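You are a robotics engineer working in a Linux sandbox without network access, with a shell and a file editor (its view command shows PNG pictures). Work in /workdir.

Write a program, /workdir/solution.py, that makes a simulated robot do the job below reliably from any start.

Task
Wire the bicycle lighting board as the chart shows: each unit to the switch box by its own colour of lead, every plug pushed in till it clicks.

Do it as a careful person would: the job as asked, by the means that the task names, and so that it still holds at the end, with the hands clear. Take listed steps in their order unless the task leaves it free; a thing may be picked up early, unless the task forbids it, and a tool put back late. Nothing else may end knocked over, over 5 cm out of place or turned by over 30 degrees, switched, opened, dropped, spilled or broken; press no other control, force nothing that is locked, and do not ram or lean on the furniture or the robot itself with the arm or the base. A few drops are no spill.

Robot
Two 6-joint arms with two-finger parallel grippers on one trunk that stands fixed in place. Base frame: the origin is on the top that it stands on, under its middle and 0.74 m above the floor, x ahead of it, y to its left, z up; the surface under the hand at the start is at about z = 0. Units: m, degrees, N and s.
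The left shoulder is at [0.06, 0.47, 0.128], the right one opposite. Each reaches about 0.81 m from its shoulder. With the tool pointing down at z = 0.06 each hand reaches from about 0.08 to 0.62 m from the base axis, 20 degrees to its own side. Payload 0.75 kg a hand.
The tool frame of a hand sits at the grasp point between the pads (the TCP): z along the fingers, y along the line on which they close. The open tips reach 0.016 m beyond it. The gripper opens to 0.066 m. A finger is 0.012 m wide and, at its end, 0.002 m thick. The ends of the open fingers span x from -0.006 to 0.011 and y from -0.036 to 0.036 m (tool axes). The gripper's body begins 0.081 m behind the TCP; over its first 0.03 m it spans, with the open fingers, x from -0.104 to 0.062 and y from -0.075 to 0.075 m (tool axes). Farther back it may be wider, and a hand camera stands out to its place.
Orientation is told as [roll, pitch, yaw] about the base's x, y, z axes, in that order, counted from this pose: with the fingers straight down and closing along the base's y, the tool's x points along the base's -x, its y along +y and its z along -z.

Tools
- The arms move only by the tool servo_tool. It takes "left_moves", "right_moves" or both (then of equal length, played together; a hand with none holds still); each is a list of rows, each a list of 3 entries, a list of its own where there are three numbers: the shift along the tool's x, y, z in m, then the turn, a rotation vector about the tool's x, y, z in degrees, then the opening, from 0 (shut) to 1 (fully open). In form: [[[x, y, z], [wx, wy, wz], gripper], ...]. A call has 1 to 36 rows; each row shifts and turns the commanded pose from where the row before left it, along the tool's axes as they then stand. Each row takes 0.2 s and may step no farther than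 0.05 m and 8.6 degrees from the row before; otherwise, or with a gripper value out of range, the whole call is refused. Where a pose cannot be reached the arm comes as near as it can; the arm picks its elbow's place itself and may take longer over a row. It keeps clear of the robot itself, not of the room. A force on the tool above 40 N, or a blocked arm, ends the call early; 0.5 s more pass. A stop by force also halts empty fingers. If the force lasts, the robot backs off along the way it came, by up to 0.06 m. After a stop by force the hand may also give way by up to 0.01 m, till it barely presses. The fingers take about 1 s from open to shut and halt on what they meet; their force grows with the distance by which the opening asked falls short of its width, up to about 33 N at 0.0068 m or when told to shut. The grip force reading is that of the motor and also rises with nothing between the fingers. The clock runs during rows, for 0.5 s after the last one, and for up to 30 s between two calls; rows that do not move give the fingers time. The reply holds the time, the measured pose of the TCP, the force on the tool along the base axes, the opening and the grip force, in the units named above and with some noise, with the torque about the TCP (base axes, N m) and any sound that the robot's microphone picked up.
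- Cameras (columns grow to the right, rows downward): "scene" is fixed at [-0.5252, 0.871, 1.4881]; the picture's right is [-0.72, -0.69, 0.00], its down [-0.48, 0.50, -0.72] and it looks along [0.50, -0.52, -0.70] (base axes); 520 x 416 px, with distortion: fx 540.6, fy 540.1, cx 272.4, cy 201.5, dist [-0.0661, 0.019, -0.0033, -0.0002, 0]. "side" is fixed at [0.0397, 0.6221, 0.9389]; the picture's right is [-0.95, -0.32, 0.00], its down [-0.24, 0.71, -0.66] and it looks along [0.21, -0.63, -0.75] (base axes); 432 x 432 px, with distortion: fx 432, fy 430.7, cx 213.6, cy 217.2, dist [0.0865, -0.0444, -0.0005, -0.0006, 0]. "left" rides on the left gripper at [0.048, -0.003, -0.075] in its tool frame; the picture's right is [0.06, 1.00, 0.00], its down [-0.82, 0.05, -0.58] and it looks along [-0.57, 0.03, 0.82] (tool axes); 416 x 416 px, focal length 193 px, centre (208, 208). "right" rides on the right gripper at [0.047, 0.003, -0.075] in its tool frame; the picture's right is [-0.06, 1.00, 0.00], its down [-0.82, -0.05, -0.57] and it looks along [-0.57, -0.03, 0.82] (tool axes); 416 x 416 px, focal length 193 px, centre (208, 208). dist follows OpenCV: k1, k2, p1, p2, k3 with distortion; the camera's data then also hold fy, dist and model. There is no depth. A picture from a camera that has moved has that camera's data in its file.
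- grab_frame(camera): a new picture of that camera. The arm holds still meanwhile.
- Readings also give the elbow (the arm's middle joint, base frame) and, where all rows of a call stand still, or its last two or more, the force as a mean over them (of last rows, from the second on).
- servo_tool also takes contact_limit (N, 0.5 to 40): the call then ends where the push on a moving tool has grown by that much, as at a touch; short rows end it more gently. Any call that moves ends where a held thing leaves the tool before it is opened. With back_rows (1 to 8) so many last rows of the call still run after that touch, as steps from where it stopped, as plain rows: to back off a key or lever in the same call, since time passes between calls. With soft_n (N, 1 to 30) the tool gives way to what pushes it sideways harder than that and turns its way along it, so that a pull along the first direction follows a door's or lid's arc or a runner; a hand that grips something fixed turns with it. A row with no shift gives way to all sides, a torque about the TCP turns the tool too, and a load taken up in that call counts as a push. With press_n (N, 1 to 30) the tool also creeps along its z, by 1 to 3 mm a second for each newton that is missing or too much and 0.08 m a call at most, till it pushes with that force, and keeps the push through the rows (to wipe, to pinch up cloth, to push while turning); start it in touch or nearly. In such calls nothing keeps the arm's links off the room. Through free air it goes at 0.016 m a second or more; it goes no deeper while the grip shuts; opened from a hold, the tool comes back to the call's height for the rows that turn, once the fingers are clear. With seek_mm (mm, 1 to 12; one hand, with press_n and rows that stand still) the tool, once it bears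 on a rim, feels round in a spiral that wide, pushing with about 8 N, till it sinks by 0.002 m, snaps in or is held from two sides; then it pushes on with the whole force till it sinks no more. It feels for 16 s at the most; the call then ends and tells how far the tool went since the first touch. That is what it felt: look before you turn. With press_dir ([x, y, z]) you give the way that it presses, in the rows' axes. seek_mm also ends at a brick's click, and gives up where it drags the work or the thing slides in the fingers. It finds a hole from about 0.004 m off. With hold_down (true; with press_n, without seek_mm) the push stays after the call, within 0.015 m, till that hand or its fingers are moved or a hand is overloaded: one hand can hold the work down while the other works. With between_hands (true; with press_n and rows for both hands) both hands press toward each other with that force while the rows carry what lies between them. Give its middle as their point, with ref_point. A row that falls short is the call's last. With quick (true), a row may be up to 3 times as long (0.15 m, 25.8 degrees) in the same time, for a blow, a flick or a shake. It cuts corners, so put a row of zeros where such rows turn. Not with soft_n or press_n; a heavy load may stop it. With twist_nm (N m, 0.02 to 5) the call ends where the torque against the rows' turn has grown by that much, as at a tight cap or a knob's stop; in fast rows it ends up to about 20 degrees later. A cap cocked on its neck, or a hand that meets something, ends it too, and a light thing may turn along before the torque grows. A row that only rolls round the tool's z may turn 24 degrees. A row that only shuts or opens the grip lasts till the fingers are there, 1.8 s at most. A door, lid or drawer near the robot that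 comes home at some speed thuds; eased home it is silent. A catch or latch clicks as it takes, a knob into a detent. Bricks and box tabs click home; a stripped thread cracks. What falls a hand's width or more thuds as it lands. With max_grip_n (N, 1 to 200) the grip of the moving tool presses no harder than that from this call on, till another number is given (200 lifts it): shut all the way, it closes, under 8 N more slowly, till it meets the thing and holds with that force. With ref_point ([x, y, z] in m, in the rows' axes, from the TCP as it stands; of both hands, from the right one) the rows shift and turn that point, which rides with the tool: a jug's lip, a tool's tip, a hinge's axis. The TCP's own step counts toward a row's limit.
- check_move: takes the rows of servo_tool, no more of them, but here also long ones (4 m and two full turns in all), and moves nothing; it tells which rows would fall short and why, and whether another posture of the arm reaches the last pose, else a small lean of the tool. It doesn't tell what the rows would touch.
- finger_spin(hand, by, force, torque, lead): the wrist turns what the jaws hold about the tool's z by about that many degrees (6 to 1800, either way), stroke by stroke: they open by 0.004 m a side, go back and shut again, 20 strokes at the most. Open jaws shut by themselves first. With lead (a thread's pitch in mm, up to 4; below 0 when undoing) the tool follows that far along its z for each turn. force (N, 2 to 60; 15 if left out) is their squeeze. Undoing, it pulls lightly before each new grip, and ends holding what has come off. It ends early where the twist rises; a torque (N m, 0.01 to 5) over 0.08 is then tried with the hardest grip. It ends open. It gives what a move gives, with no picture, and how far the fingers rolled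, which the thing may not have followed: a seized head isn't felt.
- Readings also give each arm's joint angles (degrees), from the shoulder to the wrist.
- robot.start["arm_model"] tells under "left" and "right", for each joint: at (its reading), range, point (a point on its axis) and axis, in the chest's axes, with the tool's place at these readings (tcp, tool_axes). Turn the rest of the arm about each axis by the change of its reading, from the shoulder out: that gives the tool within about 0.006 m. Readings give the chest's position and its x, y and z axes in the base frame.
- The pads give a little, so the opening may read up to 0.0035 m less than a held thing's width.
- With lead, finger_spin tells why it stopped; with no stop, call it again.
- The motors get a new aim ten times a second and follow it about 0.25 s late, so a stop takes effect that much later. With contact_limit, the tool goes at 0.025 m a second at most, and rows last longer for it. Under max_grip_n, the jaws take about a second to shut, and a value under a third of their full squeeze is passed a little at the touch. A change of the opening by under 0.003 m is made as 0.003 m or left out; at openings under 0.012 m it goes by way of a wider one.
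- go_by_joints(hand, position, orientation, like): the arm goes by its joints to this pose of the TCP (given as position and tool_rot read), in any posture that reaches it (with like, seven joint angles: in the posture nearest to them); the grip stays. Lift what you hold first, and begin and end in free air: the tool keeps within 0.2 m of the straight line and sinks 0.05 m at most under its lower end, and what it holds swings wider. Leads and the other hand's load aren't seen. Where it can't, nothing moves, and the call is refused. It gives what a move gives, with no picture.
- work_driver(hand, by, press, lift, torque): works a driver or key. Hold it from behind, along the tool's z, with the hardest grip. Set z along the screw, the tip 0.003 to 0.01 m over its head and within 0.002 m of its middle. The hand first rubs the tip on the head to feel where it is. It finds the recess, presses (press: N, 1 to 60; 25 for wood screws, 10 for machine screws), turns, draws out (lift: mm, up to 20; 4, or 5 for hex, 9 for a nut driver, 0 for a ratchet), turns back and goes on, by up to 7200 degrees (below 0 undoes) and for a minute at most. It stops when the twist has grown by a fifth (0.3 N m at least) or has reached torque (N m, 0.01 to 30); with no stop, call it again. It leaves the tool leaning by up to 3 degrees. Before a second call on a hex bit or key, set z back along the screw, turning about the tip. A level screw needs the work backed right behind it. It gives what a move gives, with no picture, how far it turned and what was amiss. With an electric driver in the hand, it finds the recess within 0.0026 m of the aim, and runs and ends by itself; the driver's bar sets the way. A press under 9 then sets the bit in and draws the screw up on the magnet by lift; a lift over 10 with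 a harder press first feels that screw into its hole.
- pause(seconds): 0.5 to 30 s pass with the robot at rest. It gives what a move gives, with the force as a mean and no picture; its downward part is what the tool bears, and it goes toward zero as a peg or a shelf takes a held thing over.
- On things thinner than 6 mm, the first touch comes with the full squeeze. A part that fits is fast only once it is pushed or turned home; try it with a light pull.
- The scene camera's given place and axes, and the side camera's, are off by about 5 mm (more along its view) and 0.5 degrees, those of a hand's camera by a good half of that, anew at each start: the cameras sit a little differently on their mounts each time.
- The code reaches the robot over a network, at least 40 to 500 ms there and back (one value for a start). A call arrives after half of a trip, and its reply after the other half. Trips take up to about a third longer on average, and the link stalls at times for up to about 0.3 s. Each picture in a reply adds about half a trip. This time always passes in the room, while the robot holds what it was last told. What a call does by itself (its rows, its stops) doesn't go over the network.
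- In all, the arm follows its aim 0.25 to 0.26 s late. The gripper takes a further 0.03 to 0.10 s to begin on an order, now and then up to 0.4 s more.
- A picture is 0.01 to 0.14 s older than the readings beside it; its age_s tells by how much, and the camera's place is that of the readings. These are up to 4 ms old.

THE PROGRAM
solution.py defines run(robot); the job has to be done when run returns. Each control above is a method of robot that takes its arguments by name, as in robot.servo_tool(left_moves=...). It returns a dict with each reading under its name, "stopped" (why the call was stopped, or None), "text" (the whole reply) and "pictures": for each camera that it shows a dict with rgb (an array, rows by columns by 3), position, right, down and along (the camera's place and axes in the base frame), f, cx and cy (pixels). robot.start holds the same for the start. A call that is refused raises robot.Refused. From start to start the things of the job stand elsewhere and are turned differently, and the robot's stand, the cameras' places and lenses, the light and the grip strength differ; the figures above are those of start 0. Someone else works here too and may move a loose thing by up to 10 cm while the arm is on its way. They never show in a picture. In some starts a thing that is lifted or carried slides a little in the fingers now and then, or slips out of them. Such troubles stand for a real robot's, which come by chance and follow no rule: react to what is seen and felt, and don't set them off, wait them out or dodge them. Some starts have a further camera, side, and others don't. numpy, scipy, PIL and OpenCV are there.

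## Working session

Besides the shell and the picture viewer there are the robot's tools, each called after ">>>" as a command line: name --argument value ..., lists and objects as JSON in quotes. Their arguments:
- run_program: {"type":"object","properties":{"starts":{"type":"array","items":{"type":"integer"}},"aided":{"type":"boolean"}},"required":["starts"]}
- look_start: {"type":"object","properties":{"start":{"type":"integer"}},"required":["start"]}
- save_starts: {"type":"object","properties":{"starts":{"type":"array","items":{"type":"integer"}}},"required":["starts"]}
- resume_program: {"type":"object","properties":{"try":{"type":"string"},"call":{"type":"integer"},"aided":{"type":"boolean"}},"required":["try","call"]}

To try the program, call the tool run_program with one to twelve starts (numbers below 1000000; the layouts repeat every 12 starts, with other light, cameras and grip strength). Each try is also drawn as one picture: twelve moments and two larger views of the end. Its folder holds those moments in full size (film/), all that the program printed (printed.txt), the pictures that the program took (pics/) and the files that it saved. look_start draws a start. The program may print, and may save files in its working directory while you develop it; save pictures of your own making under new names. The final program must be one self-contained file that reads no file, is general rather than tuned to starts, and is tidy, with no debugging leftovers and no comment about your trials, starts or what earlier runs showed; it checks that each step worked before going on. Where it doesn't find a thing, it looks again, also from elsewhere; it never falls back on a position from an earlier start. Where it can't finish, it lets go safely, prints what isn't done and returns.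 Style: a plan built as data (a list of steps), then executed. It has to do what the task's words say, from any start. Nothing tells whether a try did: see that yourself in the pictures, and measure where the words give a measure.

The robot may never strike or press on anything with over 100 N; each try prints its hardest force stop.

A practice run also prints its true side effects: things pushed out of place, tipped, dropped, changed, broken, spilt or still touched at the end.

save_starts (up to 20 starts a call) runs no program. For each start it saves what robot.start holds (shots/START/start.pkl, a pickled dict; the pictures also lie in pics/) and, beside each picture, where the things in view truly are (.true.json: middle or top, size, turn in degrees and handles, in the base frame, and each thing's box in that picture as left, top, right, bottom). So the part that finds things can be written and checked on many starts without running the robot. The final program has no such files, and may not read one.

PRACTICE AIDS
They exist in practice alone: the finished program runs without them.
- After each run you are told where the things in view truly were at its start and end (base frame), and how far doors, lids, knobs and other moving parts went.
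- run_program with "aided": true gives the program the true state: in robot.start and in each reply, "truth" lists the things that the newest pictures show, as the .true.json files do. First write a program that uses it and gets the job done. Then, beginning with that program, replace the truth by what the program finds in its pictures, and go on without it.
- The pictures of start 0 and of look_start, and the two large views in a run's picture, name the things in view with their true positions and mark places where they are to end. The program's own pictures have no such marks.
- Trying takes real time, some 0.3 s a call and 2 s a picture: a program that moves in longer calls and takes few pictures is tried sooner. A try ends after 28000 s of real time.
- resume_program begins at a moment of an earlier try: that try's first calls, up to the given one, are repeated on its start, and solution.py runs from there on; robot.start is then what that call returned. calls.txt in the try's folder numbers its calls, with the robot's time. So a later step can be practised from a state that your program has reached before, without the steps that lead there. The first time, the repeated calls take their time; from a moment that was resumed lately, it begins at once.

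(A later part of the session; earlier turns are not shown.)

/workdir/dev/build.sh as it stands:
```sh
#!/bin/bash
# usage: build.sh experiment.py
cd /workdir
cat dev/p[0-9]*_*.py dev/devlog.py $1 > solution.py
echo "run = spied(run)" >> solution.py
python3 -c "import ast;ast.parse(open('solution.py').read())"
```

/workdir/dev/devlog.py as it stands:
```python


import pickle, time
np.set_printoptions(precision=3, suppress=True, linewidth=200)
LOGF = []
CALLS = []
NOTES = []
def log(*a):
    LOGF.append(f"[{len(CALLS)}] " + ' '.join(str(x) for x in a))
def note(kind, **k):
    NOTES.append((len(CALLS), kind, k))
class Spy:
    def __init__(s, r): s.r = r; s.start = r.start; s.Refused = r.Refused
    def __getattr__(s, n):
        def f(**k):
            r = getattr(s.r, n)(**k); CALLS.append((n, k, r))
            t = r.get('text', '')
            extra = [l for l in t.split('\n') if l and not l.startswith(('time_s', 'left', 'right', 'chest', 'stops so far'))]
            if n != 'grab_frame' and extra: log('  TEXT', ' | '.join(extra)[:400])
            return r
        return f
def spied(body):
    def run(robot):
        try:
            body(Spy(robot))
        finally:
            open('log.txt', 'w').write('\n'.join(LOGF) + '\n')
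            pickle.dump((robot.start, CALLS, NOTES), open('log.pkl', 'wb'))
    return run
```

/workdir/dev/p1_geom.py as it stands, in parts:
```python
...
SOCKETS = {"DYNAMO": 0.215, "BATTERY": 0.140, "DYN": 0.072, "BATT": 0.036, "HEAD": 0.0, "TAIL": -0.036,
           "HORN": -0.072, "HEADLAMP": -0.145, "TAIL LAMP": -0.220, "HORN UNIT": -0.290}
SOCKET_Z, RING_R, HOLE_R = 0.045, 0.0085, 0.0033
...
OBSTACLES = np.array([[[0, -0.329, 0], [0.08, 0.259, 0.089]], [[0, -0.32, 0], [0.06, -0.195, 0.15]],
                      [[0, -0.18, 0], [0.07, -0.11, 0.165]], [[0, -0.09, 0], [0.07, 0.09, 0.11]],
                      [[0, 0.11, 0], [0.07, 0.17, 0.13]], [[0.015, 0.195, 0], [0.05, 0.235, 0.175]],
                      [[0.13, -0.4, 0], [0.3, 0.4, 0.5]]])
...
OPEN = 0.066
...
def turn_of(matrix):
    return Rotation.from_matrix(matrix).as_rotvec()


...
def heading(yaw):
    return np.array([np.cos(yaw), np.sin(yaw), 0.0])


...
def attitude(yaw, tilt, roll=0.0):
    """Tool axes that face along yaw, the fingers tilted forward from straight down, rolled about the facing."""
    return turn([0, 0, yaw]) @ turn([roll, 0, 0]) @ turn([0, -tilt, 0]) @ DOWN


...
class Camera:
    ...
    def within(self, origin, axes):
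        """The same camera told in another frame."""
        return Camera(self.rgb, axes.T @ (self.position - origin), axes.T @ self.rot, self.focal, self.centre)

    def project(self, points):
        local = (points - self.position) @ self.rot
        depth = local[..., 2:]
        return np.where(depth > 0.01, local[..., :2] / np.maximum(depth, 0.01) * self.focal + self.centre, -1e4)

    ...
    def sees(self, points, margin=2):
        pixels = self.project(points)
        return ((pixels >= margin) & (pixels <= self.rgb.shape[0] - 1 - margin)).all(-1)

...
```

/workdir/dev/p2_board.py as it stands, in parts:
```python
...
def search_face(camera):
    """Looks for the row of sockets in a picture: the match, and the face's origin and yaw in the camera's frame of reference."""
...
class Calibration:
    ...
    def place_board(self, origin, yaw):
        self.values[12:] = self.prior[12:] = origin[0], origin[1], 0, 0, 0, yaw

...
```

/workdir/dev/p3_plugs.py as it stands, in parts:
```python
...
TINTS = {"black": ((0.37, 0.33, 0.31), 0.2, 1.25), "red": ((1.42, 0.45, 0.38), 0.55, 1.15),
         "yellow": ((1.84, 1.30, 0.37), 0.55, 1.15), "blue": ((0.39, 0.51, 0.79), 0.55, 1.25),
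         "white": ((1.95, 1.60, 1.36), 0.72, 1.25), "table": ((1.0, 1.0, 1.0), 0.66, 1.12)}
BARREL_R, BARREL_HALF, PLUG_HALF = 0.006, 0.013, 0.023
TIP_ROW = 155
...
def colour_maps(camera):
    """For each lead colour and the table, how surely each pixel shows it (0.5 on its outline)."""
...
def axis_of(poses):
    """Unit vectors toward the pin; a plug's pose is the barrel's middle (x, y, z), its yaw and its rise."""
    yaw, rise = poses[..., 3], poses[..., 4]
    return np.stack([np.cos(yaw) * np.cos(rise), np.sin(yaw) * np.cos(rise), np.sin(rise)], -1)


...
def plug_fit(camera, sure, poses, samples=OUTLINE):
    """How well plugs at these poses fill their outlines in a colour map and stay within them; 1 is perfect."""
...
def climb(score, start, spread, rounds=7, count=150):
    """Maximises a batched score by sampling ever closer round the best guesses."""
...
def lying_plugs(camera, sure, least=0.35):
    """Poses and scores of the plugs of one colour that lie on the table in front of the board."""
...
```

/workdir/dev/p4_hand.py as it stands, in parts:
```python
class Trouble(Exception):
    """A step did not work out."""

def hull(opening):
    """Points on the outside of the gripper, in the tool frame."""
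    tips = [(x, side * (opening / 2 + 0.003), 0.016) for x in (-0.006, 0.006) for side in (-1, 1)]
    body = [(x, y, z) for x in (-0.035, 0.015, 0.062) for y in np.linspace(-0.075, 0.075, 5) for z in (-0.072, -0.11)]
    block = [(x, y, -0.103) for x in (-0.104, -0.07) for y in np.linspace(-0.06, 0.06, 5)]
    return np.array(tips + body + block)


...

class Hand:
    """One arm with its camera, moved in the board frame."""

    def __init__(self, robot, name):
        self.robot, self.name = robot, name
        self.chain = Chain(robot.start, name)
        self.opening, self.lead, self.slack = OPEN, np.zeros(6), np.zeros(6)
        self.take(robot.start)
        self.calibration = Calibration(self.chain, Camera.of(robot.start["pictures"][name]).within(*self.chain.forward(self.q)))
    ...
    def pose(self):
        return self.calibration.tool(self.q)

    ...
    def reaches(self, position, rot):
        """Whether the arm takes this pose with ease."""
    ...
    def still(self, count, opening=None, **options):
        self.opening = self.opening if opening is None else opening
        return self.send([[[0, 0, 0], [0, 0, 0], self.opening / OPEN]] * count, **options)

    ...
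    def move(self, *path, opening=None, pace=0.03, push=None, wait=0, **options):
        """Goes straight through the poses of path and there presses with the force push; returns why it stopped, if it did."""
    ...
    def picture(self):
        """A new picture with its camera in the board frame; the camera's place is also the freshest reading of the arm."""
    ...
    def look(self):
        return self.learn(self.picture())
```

```bash
cd /workdir && python3 - <<'E'
s=open('dev/p4_hand.py').read()
a=s.index("def hull("); b=s.index("class Hand:")
s=s[:a]+'''def is_clear(position, rot, opening):
    """Whether the gripper keeps off the board and what stands on and behind it."""
    tips = [(x, side * (opening / 2 + 0.003), 0.016, 0.002) for x in (-0.006, 0.006) for side in (-1, 1)]
    body = [(x, y, z, 0.006) for x in (-0.035, 0.015, 0.062) for y in np.linspace(-0.075, 0.075, 5) for z in (-0.072, -0.11)]
    block = [(x, y, -0.103, 0.006) for x in (-0.104, -0.07) for y in np.linspace(-0.06, 0.06, 5)]
    hull = np.array(tips + body + block)
    points = (position + hull[:, :3] @ rot.T)[:, None]
    gaps = np.linalg.norm(np.maximum(np.maximum(OBSTACLES[:, 0] - points, points - OBSTACLES[:, 1]), 0), axis=-1)
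    return (gaps > hull[:, 3:]).all()


'''+s[b:]
open('dev/p4_hand.py','w').write(s)
E
cat > dev/p5_job.py <<'E'


TILTS, ROLLS = np.radians([20, 27, 35, 42]), np.radians([0, 10, -10, 20, -20, 30, -30])
TRAVEL_Z, PICK_OPENING, PIN_LENGTH = 0.085, 0.021, 0.010
AHEAD, UP = np.array([1.0, 0, 0]), np.array([0, 0, 1.0])


def pose_of(x, y, z, yaw=0, tilt=0, roll=0):
    return np.array([x, y, z], float), attitude(*np.radians([yaw, tilt, roll]))


def socket_point(name):
    return np.array([0, SOCKETS[name], SOCKET_Z])


class Hold:
    """How a plug sits in the fingers: the barrel's middle in the tool frame, and the tool's tilt at which it is level."""

    def __init__(self, colour, centre, tilt):
        self.colour, self.centre, self.tilt = colour, centre, tilt
        self.level = attitude(0, tilt)
        self.tip = centre + PLUG_HALF * self.level[0]


class Job:
    def __init__(self, robot):
        self.hand, self.seated, self.seen = Hand(robot, "right"), {}, {}

    def find_board(self):
        hand = self.hand
        hand.move(pose_of(0.30, -0.18, 0.2, 0, 25), wait=2)
        score, origin, yaw = search_face(hand.picture())
        log('face', score, origin, yaw)
        hand.calibration.place_board(origin, yaw)
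        hand.look()
        for view in [(-0.12, -0.03, 0.13, 0, 25), (-0.12, -0.2, 0.11, 20, 20, 10), (-0.12, -0.06, 0.06, 0, 35), (-0.12, 0.09, 0.09, -15, 15, 12),
                     (-0.10, 0.02, 0.06, 20, 15, -10), (-0.07, -0.02, 0.045, 0, 15), (-0.11, -0.24, 0.06, -20, 12, -10)]:
            hand.move(pose_of(*view), wait=2)
            hand.look()

    def travel(self, position, rot, opening=None, pace=0.03):
        """Goes up, across and to the given pose."""
        here, now = self.hand.pose()
        path = [(np.r_[p[:2], max(p[2], TRAVEL_Z)], r) for p, r in ((here, now), (position, rot))]
        far = np.linalg.norm(position[:2] - here[:2]) > 0.02 or np.linalg.norm(turn_of(now.T @ rot)) > 0.3
        return self.hand.move(*(path if far else []), (position, rot), opening=opening, pace=pace, wait=2)

    def easy_roll(self, place):
        """The first roll at which the pose that place gives for it is within reach and clear of the board."""
        for roll in ROLLS:
            if self.hand.reaches(*place(roll)) and is_clear(*place(roll), PICK_OPENING):
                return roll
        return None

    def plugs_in(self, camera, colour, sure):
        fast = [camera.project(socket_point(name) - BARREL_HALF * AHEAD) for name, c in self.seated.items() if c == colour]
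        return [plug for plug, score in lying_plugs(camera, sure, 0.42)
                if -0.39 < plug[1] < 0.29 and all(np.linalg.norm(camera.project(plug[:3]) - pixel) > 12 for pixel in fast)]

    def survey(self, x, y):
        """Looks down on the table round x, y and notes the plugs there."""
        def place(roll):
            rot = attitude(0, np.radians(5), roll)
            return np.array([x, y, 0]) - 0.19 * (rot[:, 2] + 0.0 * UP), rot
        self.travel(*place(self.easy_roll(place)), opening=OPEN)
        camera = self.hand.look()
        maps = colour_maps(camera)
        for colour in list(TINTS)[:5]:
            found = self.plugs_in(camera, colour, maps[colour])
            old = [p for p in self.seen.get(colour, []) if not (camera.sees(p[:3], 20) and camera.project(p[:3])[1] < TIP_ROW - 20)
                   and all(np.linalg.norm(p[:2] - f[:2]) > 0.012 for f in found)]
            self.seen[colour] = old + found
        log('survey', x, y, {c: [(p[:2] * 1e3).round() for p in v] for c, v in self.seen.items()})

    def find(self, colour, count):
        views = [(-0.08, -0.24), (-0.08, -0.04), (-0.08, 0.16), (-0.2, 0.16), (-0.2, -0.04), (-0.2, -0.2)]
        for view in views:
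            if len(self.seen.get(colour, [])) >= count:
                return
            self.survey(*view)
        if not self.seen.get(colour):
            raise Trouble(f"no loose {colour} plug is in sight")

    def grasp_for(self, plug):
        """The tool's pose for gripping a lying plug."""
        for tilt in TILTS:
            def place(roll):
                rot = attitude(plug[3], tilt, roll)
                depth = 0.016 - (BARREL_R - 0.0008 - 0.006 * (np.sin(tilt) + abs(np.sin(roll)))) / np.cos(tilt) / np.cos(roll)
                return plug[:3] - 0.004 * axis_of(plug) - depth * rot[:, 2], rot
            roll = self.easy_roll(place)
            if roll is not None and abs(roll) < np.radians(25):
                return place(roll)
        raise Trouble("a plug lies where the fingers cannot get at it")

    def pick(self, colour, plug):
        hand = self.hand
        position, rot = self.grasp_for(plug)
        self.travel(position - 0.05 * rot[:, 2] + 0.025 * heading(plug[3]), rot, opening=0.04)
        camera = hand.look()
        found = self.plugs_in(camera, colour, colour_maps(camera)[colour])
        log('hover', colour, plug, found)
        if not found:
            raise Trouble("plug gone")
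        plug = min(found, key=lambda p: np.linalg.norm(p[:2] - plug[:2]))
        position, rot = self.grasp_for(plug)
        for height in (0.02, 0.008, 0.002, 0.0):
            hand.move((position + height * UP, rot), opening=PICK_OPENING, pace=0.012, wait=1)
        log('down', (hand.pose()[0] - position) * 1e3)
        camera = hand.picture(); note('around', cam=camera.__dict__, pose=hand.pose(), plug=plug, colour=colour)
        hand.still(1, 0.0)
        position, rot = hand.pose()
        centre, axis = rot.T @ (plug[:3] - position), rot.T @ axis_of(plug)
        hold = Hold(colour, centre * [1, 0, 1], np.arctan2(axis[2], -axis[0]))
        log('grip', hand.width, hand.reply['right_grasp_force'], centre * 1e3, np.degrees(hold.tilt))
        hand.move((position + 0.03 * UP, rot), pace=0.015, wait=2)
        return hold

    def measure(self, hold):
        camera = self.hand.picture()
        position, rot = self.hand.pose()
        sure, local = colour_maps(camera)[hold.colour], camera.within(position, rot @ hold.level.T)
        start = np.r_[hold.level @ hold.centre, 0, 0]
        fit, score = climb(lambda p: plug_fit(local, sure, p), start, [0.002, 0.0015, 0, 0, 0.05], rounds=9)
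        note('held', cam=camera.__dict__, pose=(position, rot), hold=hold.__dict__)
        log('in hand', ((fit - start)[:2] * 1e3).round(1), np.degrees(fit[4]).round(1), round(score, 2), self.hand.width)
        return fit

    def insert(self, hold, name):
        hand, socket = self.hand, socket_point(name)

        def place(roll, depth=PIN_LENGTH):
            rot = attitude(0, hold.tilt, roll)
            return socket + depth * AHEAD - rot @ hold.tip, rot

        def miss():
            position, rot = hand.pose()
            return position + rot @ hold.tip - socket

        roll = self.easy_roll(place)
        if roll is None:
            raise Trouble("the socket is out of reach")
        position, rot = place(roll, -0.07)
        self.travel(position + 0.025 * UP, rot, pace=0.025)
        fit = self.measure(hold)
        hold.tip[1] = np.clip(fit[1], -0.002, 0.002)
        hand.move(place(roll, -0.03), place(roll, -0.016), pace=0.012, wait=1)
        for depth in (-0.010, -0.006, -0.003):
            hand.move(place(roll, depth), pace=0.003, wait=1)
        log('approach', name, (miss() * 1e3).round(1), np.degrees(roll))
        lift, snapped, trace = 0.0, False, []
        for force in np.arange(1, 22, 2):
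            lift = np.clip(lift - 800 * miss()[2], -5, 5)
            hand.move(place(roll, miss()[0] + 0.001), push=np.array([force, 0, lift]), wait=2)
            trace.append(f"{force}:{(miss() * 1e3).round(1)}{np.round(hand.reply['right_mean force']).astype(int)}")
            snapped = 'snap' in hand.reply['text'] or 'click' in hand.reply['text']
            if snapped:
                break
        log('PUSH', name, snapped, ' '.join(trace))
        note('pushed', cam=hand.picture().__dict__)
        position, rot = hand.pose()
        hand.move((position - 0.001 * AHEAD, rot), push=np.zeros(3))
        hand.still(1, PICK_OPENING)
        position, rot = hand.pose()
        hand.move((position - 0.035 * rot[:, 2], rot), pace=0.012)
        return snapped

    def plug_in(self, colour, name, side):
        count = 2 - list(self.seated.values()).count(colour)
        self.find(colour, count)
        plug = max(self.seen[colour], key=lambda p: side * p[1])
        hold = self.pick(colour, plug)
        self.seen[colour] = []
        self.measure(hold)
        if self.insert(hold, name):
            self.seated[name] = colour
E
cat > dev/e4.py <<'E'

def run(robot):
    job = Job(robot)
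    job.find_board()
    for colour, name, side in [('black', 'DYN', -1), ('black', 'DYNAMO', 1), ('white', 'HORN', 1), ('white', 'HORN UNIT', -1), ('red', 'BATTERY', 1), ('red', 'BATT', -1),
                               ('yellow', 'HEAD', 1), ('yellow', 'HEADLAMP', -1), ('blue', 'TAIL LAMP', -1), ('blue', 'TAIL', 1)]:
        try:
            job.plug_in(colour, name, side)
        except Trouble as t:
            log('TROUBLE', colour, name, t)
            job.seen = {}
            job.hand.still(1, OPEN)
    job.survey(-0.06, -0.17); job.survey(-0.06, 0.08)
    print(job.seated)
E
dev/build.sh dev/e4.py
```

```text
(no output)
```

>>> run_program --starts '[1,4,6]'

```text
start 1: the program ran to its end; ended at 455 s after 342 calls; force stops 0; side effects: none; picture: runs/011_start1/film.png
truly, at the start (base frame, m): blue lead middle [0.189, -0.001, 0.003]; blue plug middle [0.282, 0.046, 0.006], turned 99.0 degrees; blue plug middle [0.291, -0.018, 0.006], turned 99.0 degrees; black lead middle [0.186, -0.102, 0.003]; black plug middle [0.282, -0.061, 0.006], turned 99.0 degrees; black plug middle [0.287, -0.124, 0.006], turned 94.0 degrees; white lead middle [0.18, -0.195, 0.003]; white plug middle [0.273, -0.164, 0.006], turned 90.0 degrees; white plug middle [0.285, -0.226, 0.006], turned 87.0 degrees; yellow lead middle [0.233, -0.316, 0.003]; yellow plug middle [0.322, -0.261, 0.006], turned 104.0 degrees; yellow plug middle [0.337, -0.323, 0.006], turned 104.0 degrees; red lead middle [0.271, -0.404, 0.003]; red plug middle [0.374, -0.386, 0.006], turned 82.0 degrees; red plug middle [0.365, -0.449, 0.006], turned 82.0 degrees; thumb lever middle [0.246, 0.386, 0.056], turned to -0.0 degrees (shut 0.0, open 24.0)
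truly, at the end (base frame, m): blue lead middle [0.313, -0.283, 0.027]; blue plug middle [0.399, -0.191, 0.046], turned 91.0 degrees; blue plug middle [0.4, -0.375, 0.045], turned 90.0 degrees; black lead middle [0.309, -0.024, 0.023]; black plug middle [0.397, 0.059, 0.045], turned 92.0 degrees; black plug middle [0.399, -0.083, 0.045], turned 91.0 degrees; white lead middle [0.369, -0.135, 0.045]; white plug middle [0.398, -0.227, 0.045], turned 89.0 degrees; white plug middle [0.301, -0.159, 0.006], turned -8.0 degrees; yellow lead middle [0.308, -0.226, 0.025]; yellow plug middle [0.4, -0.155, 0.045], turned 90.0 degrees; yellow plug middle [0.4, -0.3, 0.045], turned 90.0 degrees; red lead middle [0.302, -0.072, 0.022]; red plug middle [0.398, -0.015, 0.045], turned 91.0 degrees; red plug middle [0.394, -0.119, 0.043], turned 92.0 degrees; thumb lever middle [0.246, 0.386, 0.056], turned to -0.0 degrees (shut 0.0, open 24.0)
truly, parts that move: thumb lever turns from 0 (shut) to 24 (open) degrees: -0 at the start, -0 to -0 on the way, -0 at the end
{'DYN': 'black', 'DYNAMO': 'black', 'HORN': 'white', 'HORN UNIT': 'white', 'HEAD': 'yellow', 'HEADLAMP': 'yellow', 'TAIL LAMP': 'blue', 'TAIL': 'blue'}

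start 4: the program ran to its end; ended at 412 s after 331 calls; force stops 0; side effects: none; picture: runs/011_start4/film.png
truly, at the start (base frame, m): blue lead middle [0.23, 0.017, 0.003]; blue plug middle [0.312, 0.083, 0.006], turned 111.0 degrees; blue plug middle [0.334, 0.023, 0.006], turned 111.0 degrees; black lead middle [0.182, -0.098, 0.003]; black plug middle [0.276, -0.052, 0.006], turned 98.0 degrees; black plug middle [0.285, -0.116, 0.006], turned 97.0 degrees; white lead middle [0.263, -0.162, 0.003]; white plug middle [0.367, -0.147, 0.006], turned 80.0 degrees; white plug middle [0.356, -0.21, 0.006], turned 80.0 degrees; yellow lead middle [0.177, -0.3, 0.003]; yellow plug middle [0.27, -0.255, 0.006], turned 98.0 degrees; yellow plug middle [0.279, -0.318, 0.006], turned 98.0 degrees; red lead middle [0.258, -0.385, 0.003]; red plug middle [0.359, -0.359, 0.006], turned 87.0 degrees; red plug middle [0.355, -0.423, 0.006], turned 87.0 degrees; thumb lever middle [0.246, 0.386, 0.056], turned to -0.0 degrees (shut 0.0, open 24.0)
truly, at the end (base frame, m): blue lead middle [0.314, -0.277, 0.025]; blue plug middle [0.4, -0.191, 0.045], turned 90.0 degrees; blue plug middle [0.4, -0.375, 0.045], turned 90.0 degrees; black lead middle [0.308, -0.013, 0.025]; black plug middle [0.4, 0.06, 0.046], turned 91.0 degrees; black plug middle [0.4, -0.083, 0.045], turned 90.0 degrees; white lead middle [0.318, -0.423, 0.033]; white plug middle [0.399, -0.465, 0.017], turned 57.0 degrees; white plug middle [0.4, -0.445, 0.045], turned 90.0 degrees; yellow lead middle [0.308, -0.226, 0.025]; yellow plug middle [0.4, -0.155, 0.045], turned 90.0 degrees; yellow plug middle [0.399, -0.3, 0.045], turned 90.0 degrees; red lead middle [0.305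, -0.069, 0.024]; red plug middle [0.4, -0.015, 0.045], turned 90.0 degrees; red plug middle [0.4, -0.119, 0.046], turned 89.0 degrees; thumb lever middle [0.246, 0.386, 0.056], turned to -0.0 degrees (shut 0.0, open 24.0)
truly, parts that move: thumb lever turns from 0 (shut) to 24 (open) degrees: -0 at the start, -0 to -0 on the way, -0 at the end
{'DYN': 'black', 'DYNAMO': 'black', 'HORN': 'white', 'HORN UNIT': 'white', 'BATTERY': 'red', 'BATT': 'red', 'HEAD': 'yellow', 'HEADLAMP': 'yellow', 'TAIL LAMP': 'blue', 'TAIL': 'blue'}

start 6: the program crashed; ended at 385 s after 269 calls; force stops 1, the hardest at 40 N; side effects: none; picture: runs/011_start6/film.png
truly, at the start (base frame, m): blue lead middle [0.215, 0.1, 0.003]; blue plug middle [0.319, 0.092, 0.006], turned 68.0 degrees; blue plug middle [0.295, 0.033, 0.006], turned 68.0 degrees; black lead middle [0.217, -0.078, 0.003]; black plug middle [0.315, -0.043, 0.006], turned 92.0 degrees; black plug middle [0.317, -0.107, 0.006], turned 92.0 degrees; white lead middle [0.234, -0.181, 0.003]; white plug middle [0.335, -0.155, 0.006], turned 86.0 degrees; white plug middle [0.331, -0.219, 0.006], turned 86.0 degrees; yellow lead middle [0.213, -0.263, 0.003]; yellow plug middle [0.317, -0.263, 0.006], turned 72.0 degrees; yellow plug middle [0.297, -0.324, 0.006], turned 72.0 degrees; red lead middle [0.275, -0.423, 0.003]; red plug middle [0.375, -0.394, 0.006], turned 88.0 degrees; red plug middle [0.373, -0.458, 0.006], turned 88.0 degrees; thumb lever middle [0.246, 0.386, 0.056], turned to -0.0 degrees (shut 0.0, open 24.0)
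truly, at the end (base frame, m): blue lead middle [0.24, -0.178, 0.003]; blue plug middle [0.275, -0.044, 0.006], turned 154.0 degrees; blue plug middle [0.355, -0.243, 0.009], turned 77.0 degrees; black lead middle [0.346, -0.186, 0.012]; black plug middle [0.313, -0.151, 0.006], turned -173.0 degrees; black plug middle [0.398, -0.085, 0.045], turned 94.0 degrees; white lead middle [0.347, -0.133, 0.036]; white plug middle [0.398, -0.226, 0.045], turned 88.0 degrees; white plug middle [0.375, -0.175, 0.007], turned 62.0 degrees; yellow lead middle [0.215, -0.255, 0.003]; yellow plug middle [0.316, -0.263, 0.006], turned 72.0 degrees; yellow plug middle [0.308, -0.277, 0.006], turned 90.0 degrees; red lead middle [0.302, -0.075, 0.027]; red plug middle [0.4, -0.016, 0.045], turned 92.0 degrees; red plug middle [0.394, -0.121, 0.045], turned 94.0 degrees; thumb lever middle [0.246, 0.386, 0.056], turned to -0.0 degrees (shut 0.0, open 24.0)
truly, parts that move: thumb lever turns from 0 (shut) to 24 (open) degrees: -0 at the start, -0 to -0 on the way, -0 at the end
Traceback (most recent call last):
  File "solution.py", line 733, in run
    body(Spy(robot))
    ~~~~^^^^^^^^^^^^
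  File "solution.py", line 745, in run
    job.plug_in(colour, name, side)
    ~~~~~~~~~~~^^^^^^^^^^^^^^^^^^^^
  File "solution.py", line 707, in plug_in
    if self.insert(hold, name):
       ~~~~~~~~~~~^^^^^^^^^^^^
  File "solution.py", line 687, in insert
    trace.append(f"{force}:{(miss() * 1e3).round(1)}{np.round(hand.reply['right_mean force']).astype(int)}")
                                                              ~~~~~~~~~~^^^^^^^^^^^^^^^^^^^^
KeyError: 'right_mean force'
```

```bash
cd /workdir; for s in 1 4; do echo == $s; grep -v -E "look|survey|hover|heard: snap$" runs/011_start$s/log.txt | cut -c1-420; done
```

```text
== 1
[2] face 0.8487999439239502 [ 0.41  -0.173 -0.001] 0.0
[27] down [-1.092  0.04   1.692]
[29] grip 0.0106 32.8 [-4.002 -2.703 15.766] 20.340062679229913
[31] in hand [ 1.2 -0.5] -5.5 0.41 0.0106
[33] in hand [ 1.8 -0.5] -3.2 0.22 0.0106
[37] approach DYN [-2.8 -0.2 -1.1] 0.0
[46] PUSH DYN True 1:[-0.4 -0.3 -0.2][-4 -5 -1] 3:[ 1.4  0.  -0.5][-9 -9 -2] 5:[ 2.2  0.3 -0.3][-11  -8  -2] 7:[ 2.6  0.4 -0.4][-13  -8  -1] 9:[ 4.   0.4 -0.2][-12  -5  -1] 11:[ 4.4  0.6 -0.3][-15  -5  -1] 13:[ 4.8  0.8 -0.3][-19 -10  -2] 15:[ 5.3  0.9 -0.6][-21 -10  -3] 17:[9.3 0.4 0.8][-15  -1  -3]
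[60] down [-0.357 -0.683  1.3  ]
[62] grip 0.0106 32.6 [-3.51  -2.754 15.534] 20.501754505101186
[64] in hand [ 2.1 -0.4] -3.5 0.44 0.0106
[66] in hand [ 2.4 -0.6] -3.2 0.34 0.0106
[70] approach DYNAMO [-2.3  0.3 -1.6] 10.0
[80] PUSH DYNAMO True 1:[-1.4 -0.  -1.1][-4 -5 -3] 3:[-0.8 -0.1  0.5][-7 -8 -7] 5:[1.5 0.2 0.2][ 1 12  1] 7:[ 1.4 -0.1  1.6][-13 -13  -6] 9:[3.2 0.3 1.3][-9  0  1] 11:[ 4.1  0.9 -0.9][-17 -12   3] 13:[ 4.3  1.  -1. ][-16  -8   1] 15:[ 4.8  1.1 -2.6][-7 14  3] 17:[ 5.   0.9 -2.2][-16   0  -7] 19:[9.4 0.4 0.8][-16   0 -11]
[90] down [-0.385  0.765  1.352]
[92] grip 0.0106 32.9 [-3.296 -0.445 15.414] 20.219523140629047
[94] in hand [ 1.3 -0.6] -0.8 0.46 0.0106
[96] in hand [ 0.8 -0.6] 0.1 0.41 0.0106
[100] approach HORN [-1.3 -0.5  0.4] 0.0
[109] PUSH HORN True 1:[ 0.7 -0.3 -0.5][-5 -4  2] 3:[ 2.  -0.  -0.7][-8 -5  0] 5:[ 2.9 -0.2 -0.7][-10  -5  -1] 7:[ 3.4  0.  -0.7][-12  -5   0] 9:[ 4.8  0.4 -0.7][-15  -7  -2] 11:[ 5.1  0.5 -0.6][-17  -6  -5] 13:[ 5.5  0.3 -0.6][-17  -5  -5] 15:[ 6.   0.5 -0.2][-17  -3  -3] 17:[10.1  0.2  1.2][-18  -3  -6]
[121] down [-0.297 -1.384  2.048]
[123] grip 0.0106 32.8 [-3.089 -3.128 16.926] 20.42243751977002
[125] in hand [ 1.9 -0.4] 5.7 0.26 0.0106
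[127] in hand [ 2.9 -0.3] 1.6 0.34 0.0106
[131] approach HORN UNIT [-1.1 -0.1  0.4] 0.0
[138] PUSH HORN UNIT True 1:[0.7 0.  0.3][-11  -1   2] 3:[ 2.5 -0.2  0. ][-12  -1   4] 5:[ 3.4 -0.  -0.4][-18  -1   3] 7:[ 3.8  0.  -0.4][-17   0   3] 9:[ 4.  -0.2 -0.6][-19  -1   4] 11:[ 6.5 -0.2 -0.5][-13  -1  -2] 13:[ 8.2 -0.1 -0.2][-18   0  -4]
[148] down [ 0.357 -0.138  2.571]
[150] grip 0.0106 29.4 [-0.763  1.297 16.841] 27.774927655937173
[152] in hand [ 3.6 -0.3] 0.9 0.41 0.0106
[153]   TEXT heard: pop
[154] in hand [ 3.3 -0.6] 1.5 0.25 0.0106
[158] approach BATTERY [-4.1 -0.3 -0.7] 0.0
[169] PUSH BATTERY False 1:[-1.5 -2.8 -4.1][-4 -6  1] 3:[-1.  -0.5 -1.8][ -8 -10  -1] 5:[-0.2 -0.3 -1.8][-6 -4 -2] 7:[ 0.1 -0.2 -1.8][-9 -6 -4] 9:[ 1.   0.1 -1.6][-9 -3 -5] 11:[ 1.4  0.1 -1.6][-13  -6  -5] 13:[ 2.7 -0.  -1. ][-13  -5  -7] 15:[3.6 0.1 0. ][-17  -8  -6] 17:[4.3 0.4 0.6][-20  -9  -5] 19:[4.5 0.6 0.7][-20  -7  -4] 21:[6.6 0.7 1.1][-20  -5  -4]
[191] down [0.214 0.425 1.141]
[193] grip 0.0106 33.0 [-3.797  1.117 15.109] 20.191337278876443
[195] in hand [ 3.4 -0.4] -6.7 0.43 0.0106
[197] in hand [ 4.3 -0.5] -3.3 0.4 0.0106
[201] approach BATT [-2.5  0.5 -0.6] 0.0
[212] PUSH BATT False 1:[-0.7 -0.6  0.3][-5 -6  0] 3:[ 0.7 -0.3  0.1][-8 -7  1] 5:[ 1.7 -0.3  0.1][-11  -7   2] 7:[ 2.8 -0.2 -0. ][-11  -6   3] 9:[ 3.3  0.1 -0.1][-16  -9   3] 11:[ 3.3  0.4 -0.3][-18  -9   2] 13:[ 3.4  0.4 -0.4][-15  -3   3] 15:[ 3.6  0.5 -0.4][-17  -4   1] 17:[ 3.7  0.6 -0.4][-16   1   0] 19:[ 3.8  0.6 -0.4][-18   0  -3] 21:[ 4.   0.3 -0.4][-18   1  -4]
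[222] down [-0.502  0.417  1.068]
[224] grip 0.0106 33.3 [-2.946 -1.036 14.738] 20.43404419977995
[226] in hand [ 1.6 -0.3] 0.7 0.41 0.0106
[228] in hand [ 2.  -0.3] 2.3 0.42 0.0106
[232] approach HEAD [-2.4 -0.  -1.3] 0.0
[242] PUSH HEAD True 1:[-0.2 -0.3 -1. ][-3 -3 -2] 3:[-0.2 -0.2 -0.7][-9 -7 -6] 5:[ 0.2 -0.  -0.8][-9 -3 -4] 7:[ 0.7  0.2 -0.6][-9 -3 -6] 9:[ 1.8 -0.1 -0.3][-8  0 -5] 11:[2.5 0.  0.1][-12  -2  -6] 13:[ 4.4 -0.1  1.6][-15  -4  -6] 15:[5.4 0.6 1.6][-22  -8   3] 17:[5.7 0.7 1.5][-23  -9   5] 19:[9.2 0.4 0.8][-23  -6   1]
[254] down [ 0.038 -0.104  0.969]
[256] grip 0.0106 32.7 [-3.239  0.012 14.813] 20.20120617715438
[258] in hand [ 0.8 -0.3] -1.2 0.44 0.0106
[260] in hand [ 0.9 -0.3] -1.5 0.37 0.0106
[264] approach HEADLAMP [-0.2 -0.4  2.1] 0.0
[272] PUSH HEADLAMP True 1:[ 0.7 -0.   0.9][-10  -4   3] 3:[ 2.6 -0.   0.4][-8 -1  4] 5:[ 3.2  0.2 -0.2][-14  -4   5] 7:[ 4.3  0.1 -0.1][-14  -3   2] 9:[ 5.1  0.1 -0.4][-16  -3   3] 11:[ 5.4  0.2 -0.5][-19  -4   2] 13:[ 7.8  0.  -0.4][-15  -2  -2] 15:[ 9.7  0.2 -0.2][-18  -2  -2]
[282] down [-1.024  0.639  1.352]
[284] grip 0.0106 32.9 [-4.434 -2.385 15.623] 20.08317879312298
[286] in hand [ 1.5 -0.4] -2.3 0.4 0.0106
[288] in hand [ 1.6 -0.3] -2.4 0.46 0.0106
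[292] approach TAIL LAMP [-1.8  0.6  1.2] 0.0
[301] PUSH TAIL LAMP True 1:[ 0.3 -0.8  0.6][-6 -1  0] 3:[ 0.9 -0.1 -0.1][-9 -3 -1] 5:[ 2.5 -0.2 -0.1][-14  -3   2] 7:[ 3.8  0.1 -0.1][-16  -4   1] 9:[ 4.3  0.3 -0.2][-18  -3   3] 11:[ 4.8  0.1 -0. ][-15  -2   3] 13:[ 5.   0.2 -0.1][-19  -3   3] 15:[ 7.5  0.1 -0.3][-15  -1  -1] 17:[ 9.   0.3 -0.3][-22  -2  -3]
[315] down [0.898 0.061 1.46 ]
[317] grip 0.0106 32.7 [-2.763 -3.424 15.085] 20.3530094034545
[319] in hand [ 2.8 -0.1] -3.5 0.42 0.0106
[321] in hand [ 2.7 -0.3] -4.0 0.44 0.0106
[325] approach TAIL [-2.4  0.3 -0.9] 0.0
[334] PUSH TAIL True 1:[-1.5 -0.2 -0.6][-6 -4 -1] 3:[-0.  -0.1 -1. ][-9 -7 -1] 5:[ 0.7  0.1 -0.8][-10  -5  -2] 7:[ 2.3  0.3 -0.7][-8 -1 -1] 9:[ 2.4  0.2 -0.8][-13  -4  -4] 11:[ 2.7  0.4 -0.7][-15  -4  -4] 13:[ 3.5  0.5 -0.3][-15  -3  -4] 15:[ 3.8  0.5 -0.2][-19  -5  -5] 17:[7.7 0.3 2. ][-18  -5  -7]
== 4
[2] face 0.868240475654602 [ 0.417 -0.153  0.008] 0.0
[27] down [-0.965 -0.026  2.61 ]
[29] grip 0.0107 33.0 [-2.416  2.964 15.886] 20.032732652898197
[31] in hand [ 1.  -1.5] -4.9 0.43 0.0106
[33] in hand [ 1.  -1.5] -5.0 0.23 0.0106
[37] approach DYN [-2.9 -0.4 -0.8] 0.0
[45] PUSH DYN True 1:[-1.2 -0.1 -0.1][-6 -8 -1] 3:[ 0.1 -0.3 -0.1][-8 -8  0] 5:[ 1.2 -0.1 -0.2][-11 -10   0] 7:[ 2.7  0.1 -0. ][-11  -7   1] 9:[ 3.  -0.  -0.1][-13  -7   2] 11:[ 3.2 -0.1 -0.4][-15  -8   1] 13:[ 4.2  0.  -0.2][-15  -4   2] 15:[ 8.2 -0.1  0.3][-17  -6  -1]
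[59] down [-1.102  0.901  1.089]
[61] grip 0.0104 33.3 [-3.772 -2.686 15.119] 20.30032779709655
[63] in hand [-0.3 -1.2] 1.9 0.3 0.0104
[65] in hand [ 1.5 -1.4] -4.5 0.3 0.0104
[69] approach DYNAMO [-3.4  0.  -3.7] 10.0
[79] PUSH DYNAMO True 1:[-1.9 -0.4 -1. ][-1 -1 -3] 3:[-0.8  0.3  1.2][-6 -7 -4] 5:[0.3 0.1 1.3][-6 -3 -2] 7:[0.8 0.1 1.2][-8 -4  0] 9:[2.4 0.2 0.8][-15 -15   1] 11:[2.9 0.5 0.5][-16 -11   2] 13:[3.2 0.5 0.4][-13  -1   3] 15:[3.6 0.3 0.4][-14  -1   1] 17:[3.8 0.2 0.4][-16  -2  -1] 19:[ 7.9 -0.4  1.6][-15   3  -1]
[89] down [0.318 0.985 0.982]
[91] grip 0.0106 32.8 [-3.112 -0.126 14.873] 20.314570522442786
[93] in hand [-0.1 -1.6] -0.8 0.5 0.0106
[95] in hand [-1.  -1.5] 2.2 0.38 0.0106
[99] approach HORN [-2.1 -0.3 -0.3] 0.0
[106] PUSH HORN True 1:[-0.  -1.   0.1][-5 -5 -1] 3:[1.9 0.1 0.1][-8 -6  1] 5:[ 2.9 -0.1  0.3][-12  -7   2] 7:[ 4.1  0.1 -0.2][-13  -6   3] 9:[4.8 0.1 0. ][-15  -6   3] 11:[ 5.4  0.  -0. ][-18  -6   3] 13:[ 8.6 -0.1 -0.6][-18  -6   0]
[118] down [-0.86  -0.974  0.904]
[120] grip 0.0106 32.5 [-4.222  0.265 15.06 ] 20.123521066646035
[122] in hand [ 5.7 -1.4] 1.6 0.38 0.0106
[123]   TEXT heard: pop
[124] in hand [ 3.1 -1. ] 13.8 0.34 0.0106
[128] approach HORN UNIT [-4.6  0.2 -1.4] 0.0
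[134] PUSH HORN UNIT True 1:[-4.1  0.3 -1.1][-8  0 -3] 3:[-3.6  0.3 -0.6][-11   0  -3] 5:[-2.1  0.2  0.5][-12  -1  -4] 7:[-1.4  0.2  0.6][-18  -1   0] 9:[-0.7  0.  -0.4][-20   0   0] 11:[2.5 0.1 1.2][-20   0   0]
[144] down [-0.199  1.106  1.298]
[146] grip 0.0106 33.1 [-2.104  2.03  15.794] 27.1673046917862
[148] in hand [ 0.4 -1.6] -1.7 0.41 0.0106
[150] in hand [ 0.7 -1.6] 1.0 0.4 0.0106
[154] approach BATTERY [-3.2  1.8  3.8] 0.0
[163] PUSH BATTERY True 1:[-1.  -1.8 -4.5][-4 -7  1] 3:[-0.3 -0.3 -3. ][-7 -8 -3] 5:[ 0.3 -0.2 -1.8][-9 -8 -7] 7:[ 1.7 -0.1 -0.3][-9 -3 -6] 9:[ 2.  -0.   0.5][-12  -7  -7] 11:[4.1 0.3 1.4][-10   1  -3] 13:[4.6 0.2 2.3][-19 -13  -4] 15:[5.2 0.1 2.3][-22 -16   1] 17:[ 8.9 -0.1  0.7][-20 -10   3]
[175] down [ 0.118 -1.396  1.147]
[177] grip 0.0106 33.2 [-2.486  0.262 14.833] 20.350346106926743
[179] in hand [-1.4 -1.7] -6.8 0.5 0.0106
[181] in hand [-1.1 -1.7] -5.7 0.44 0.0106
[185] approach BATT [-1.5  0.3 -0.1] 0.0
[195] PUSH BATT True 1:[ 1.7 -1.8  0.8][-5 -7 -1] 3:[ 4.2 -0.1  0.9][-8 -7  3] 5:[5.4 0.1 0.5][-13 -11   5] 7:[5.8 0.1 0.5][-16 -11   5] 9:[6.9 0.1 0.6][-15  -8   6] 11:[ 7.1 -0.1  0.5][-17  -8   7] 13:[ 7.5 -0.1  0.3][-18  -7   8] 15:[ 7.8 -0.1  0.4][-18  -5   8] 17:[ 7.9 -0.2  0.3][-20  -5   8] 19:[12.4 -0.3 -0.9][-19  -4   5]
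[209] down [-0.467  0.263  1.055]
[211] grip 0.0104 32.7 [-3.62  -2.08  14.901] 20.178144709693456
[213] in hand [ 0.4 -1.6] -2.6 0.39 0.0104
[215] in hand [ 0.7 -1.6] -0.1 0.4 0.0104
[219] approach HEAD [-2.   0.5  0.1] 0.0
[228] PUSH HEAD True 1:[-0.4 -0.2  0.2][-5 -6 -1] 3:[ 1.4  0.  -0.1][-9 -7  0] 5:[2.3 0.3 0. ][-12  -9   2] 7:[ 3.4  0.1 -0.1][-10  -3   2] 9:[ 3.9 -0.3 -0.1][-14  -6   4] 11:[ 4.5  0.3 -0.2][-17  -8   2] 13:[ 4.6  0.4 -0.2][-17  -5   2] 15:[ 4.8  0.3 -0.2][-17  -4   0] 17:[ 9.2 -0.   0.8][-13   0  -3]
[240] down [-0.177  0.185  1.068]
[242] grip 0.0104 32.9 [-3.61  -0.221 15.09 ] 19.97426805972167
[244] in hand [-0.2 -1.6] -0.1 0.46 0.0104
[246] in hand [-0.3 -1.6] 0.1 0.37 0.0104
[250] approach HEADLAMP [-2.1  0.5  0.1] 0.0
[257] PUSH HEADLAMP True 1:[0.5 0.7 0.6][-5 -4  0] 3:[2.3 0.1 0.3][-9 -4  1] 5:[3.5 0.2 0.5][-12  -5   2] 7:[ 5.  -0.1  0.3][-12  -3   3] 9:[ 6.1  0.1 -0.7][-17  -5   2] 11:[ 6.6  0.1 -0.7][-21  -6   2] 13:[ 9.7 -0.3  0.4][-13  -2  -3]
[273] down [-0.878  0.954  0.945]
[275] grip 0.0104 33.1 [-3.962 -1.757 15.035] 20.262534660383082
[277] in hand [ 0.4 -1.5] -4.2 0.42 0.0104
[279] in hand [ 0.1 -1.6] -5.1 0.44 0.0104
[283] approach TAIL LAMP [-2.2  0.   0.4] 0.0
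[291] PUSH TAIL LAMP True 1:[-0.7 -0.6  0.1][-6 -2  1] 3:[ 0.8 -0.1  0. ][-8 -2 -1] 5:[1.5 0.  0.1][-10  -2  -1] 7:[ 2.3 -0.2  0.3][-12  -2   2] 9:[ 3.8 -0.2  0. ][-14  -2   0] 11:[4.5 0.1 0.2][-17  -2   2] 13:[5.  0.  0.2][-20  -3   2] 15:[ 9.  -0.2  1.3][-14  -1  -2]
[305] down [ 0.208 -0.113  1.034]
[307] grip 0.0104 32.8 [-2.022 -0.36  14.388] 20.625523333402086
[309] in hand [ 1.6 -1.6] -0.6 0.41 0.0104
[311] in hand [ 1.2 -1.7] -2.8 0.35 0.0104
[315] approach TAIL [-2.3  0.1  0.2] 0.0
[323] PUSH TAIL True 1:[-1.9 -0.   0.1][-5 -4  0] 3:[-0.5  0.1 -0. ][-9 -6  1] 5:[0.5 0.1 0.1][-12  -7   4] 7:[ 2.2  0.5 -0.8][-15  -8   3] 9:[ 2.6  0.4 -0.9][-17  -8   0] 11:[ 3.   0.1 -0.8][-18  -8  -1] 13:[ 3.2 -0.  -0.6][-20  -8  -4] 15:[ 7.5 -0.4  0.7][-16  -4  -4]
```

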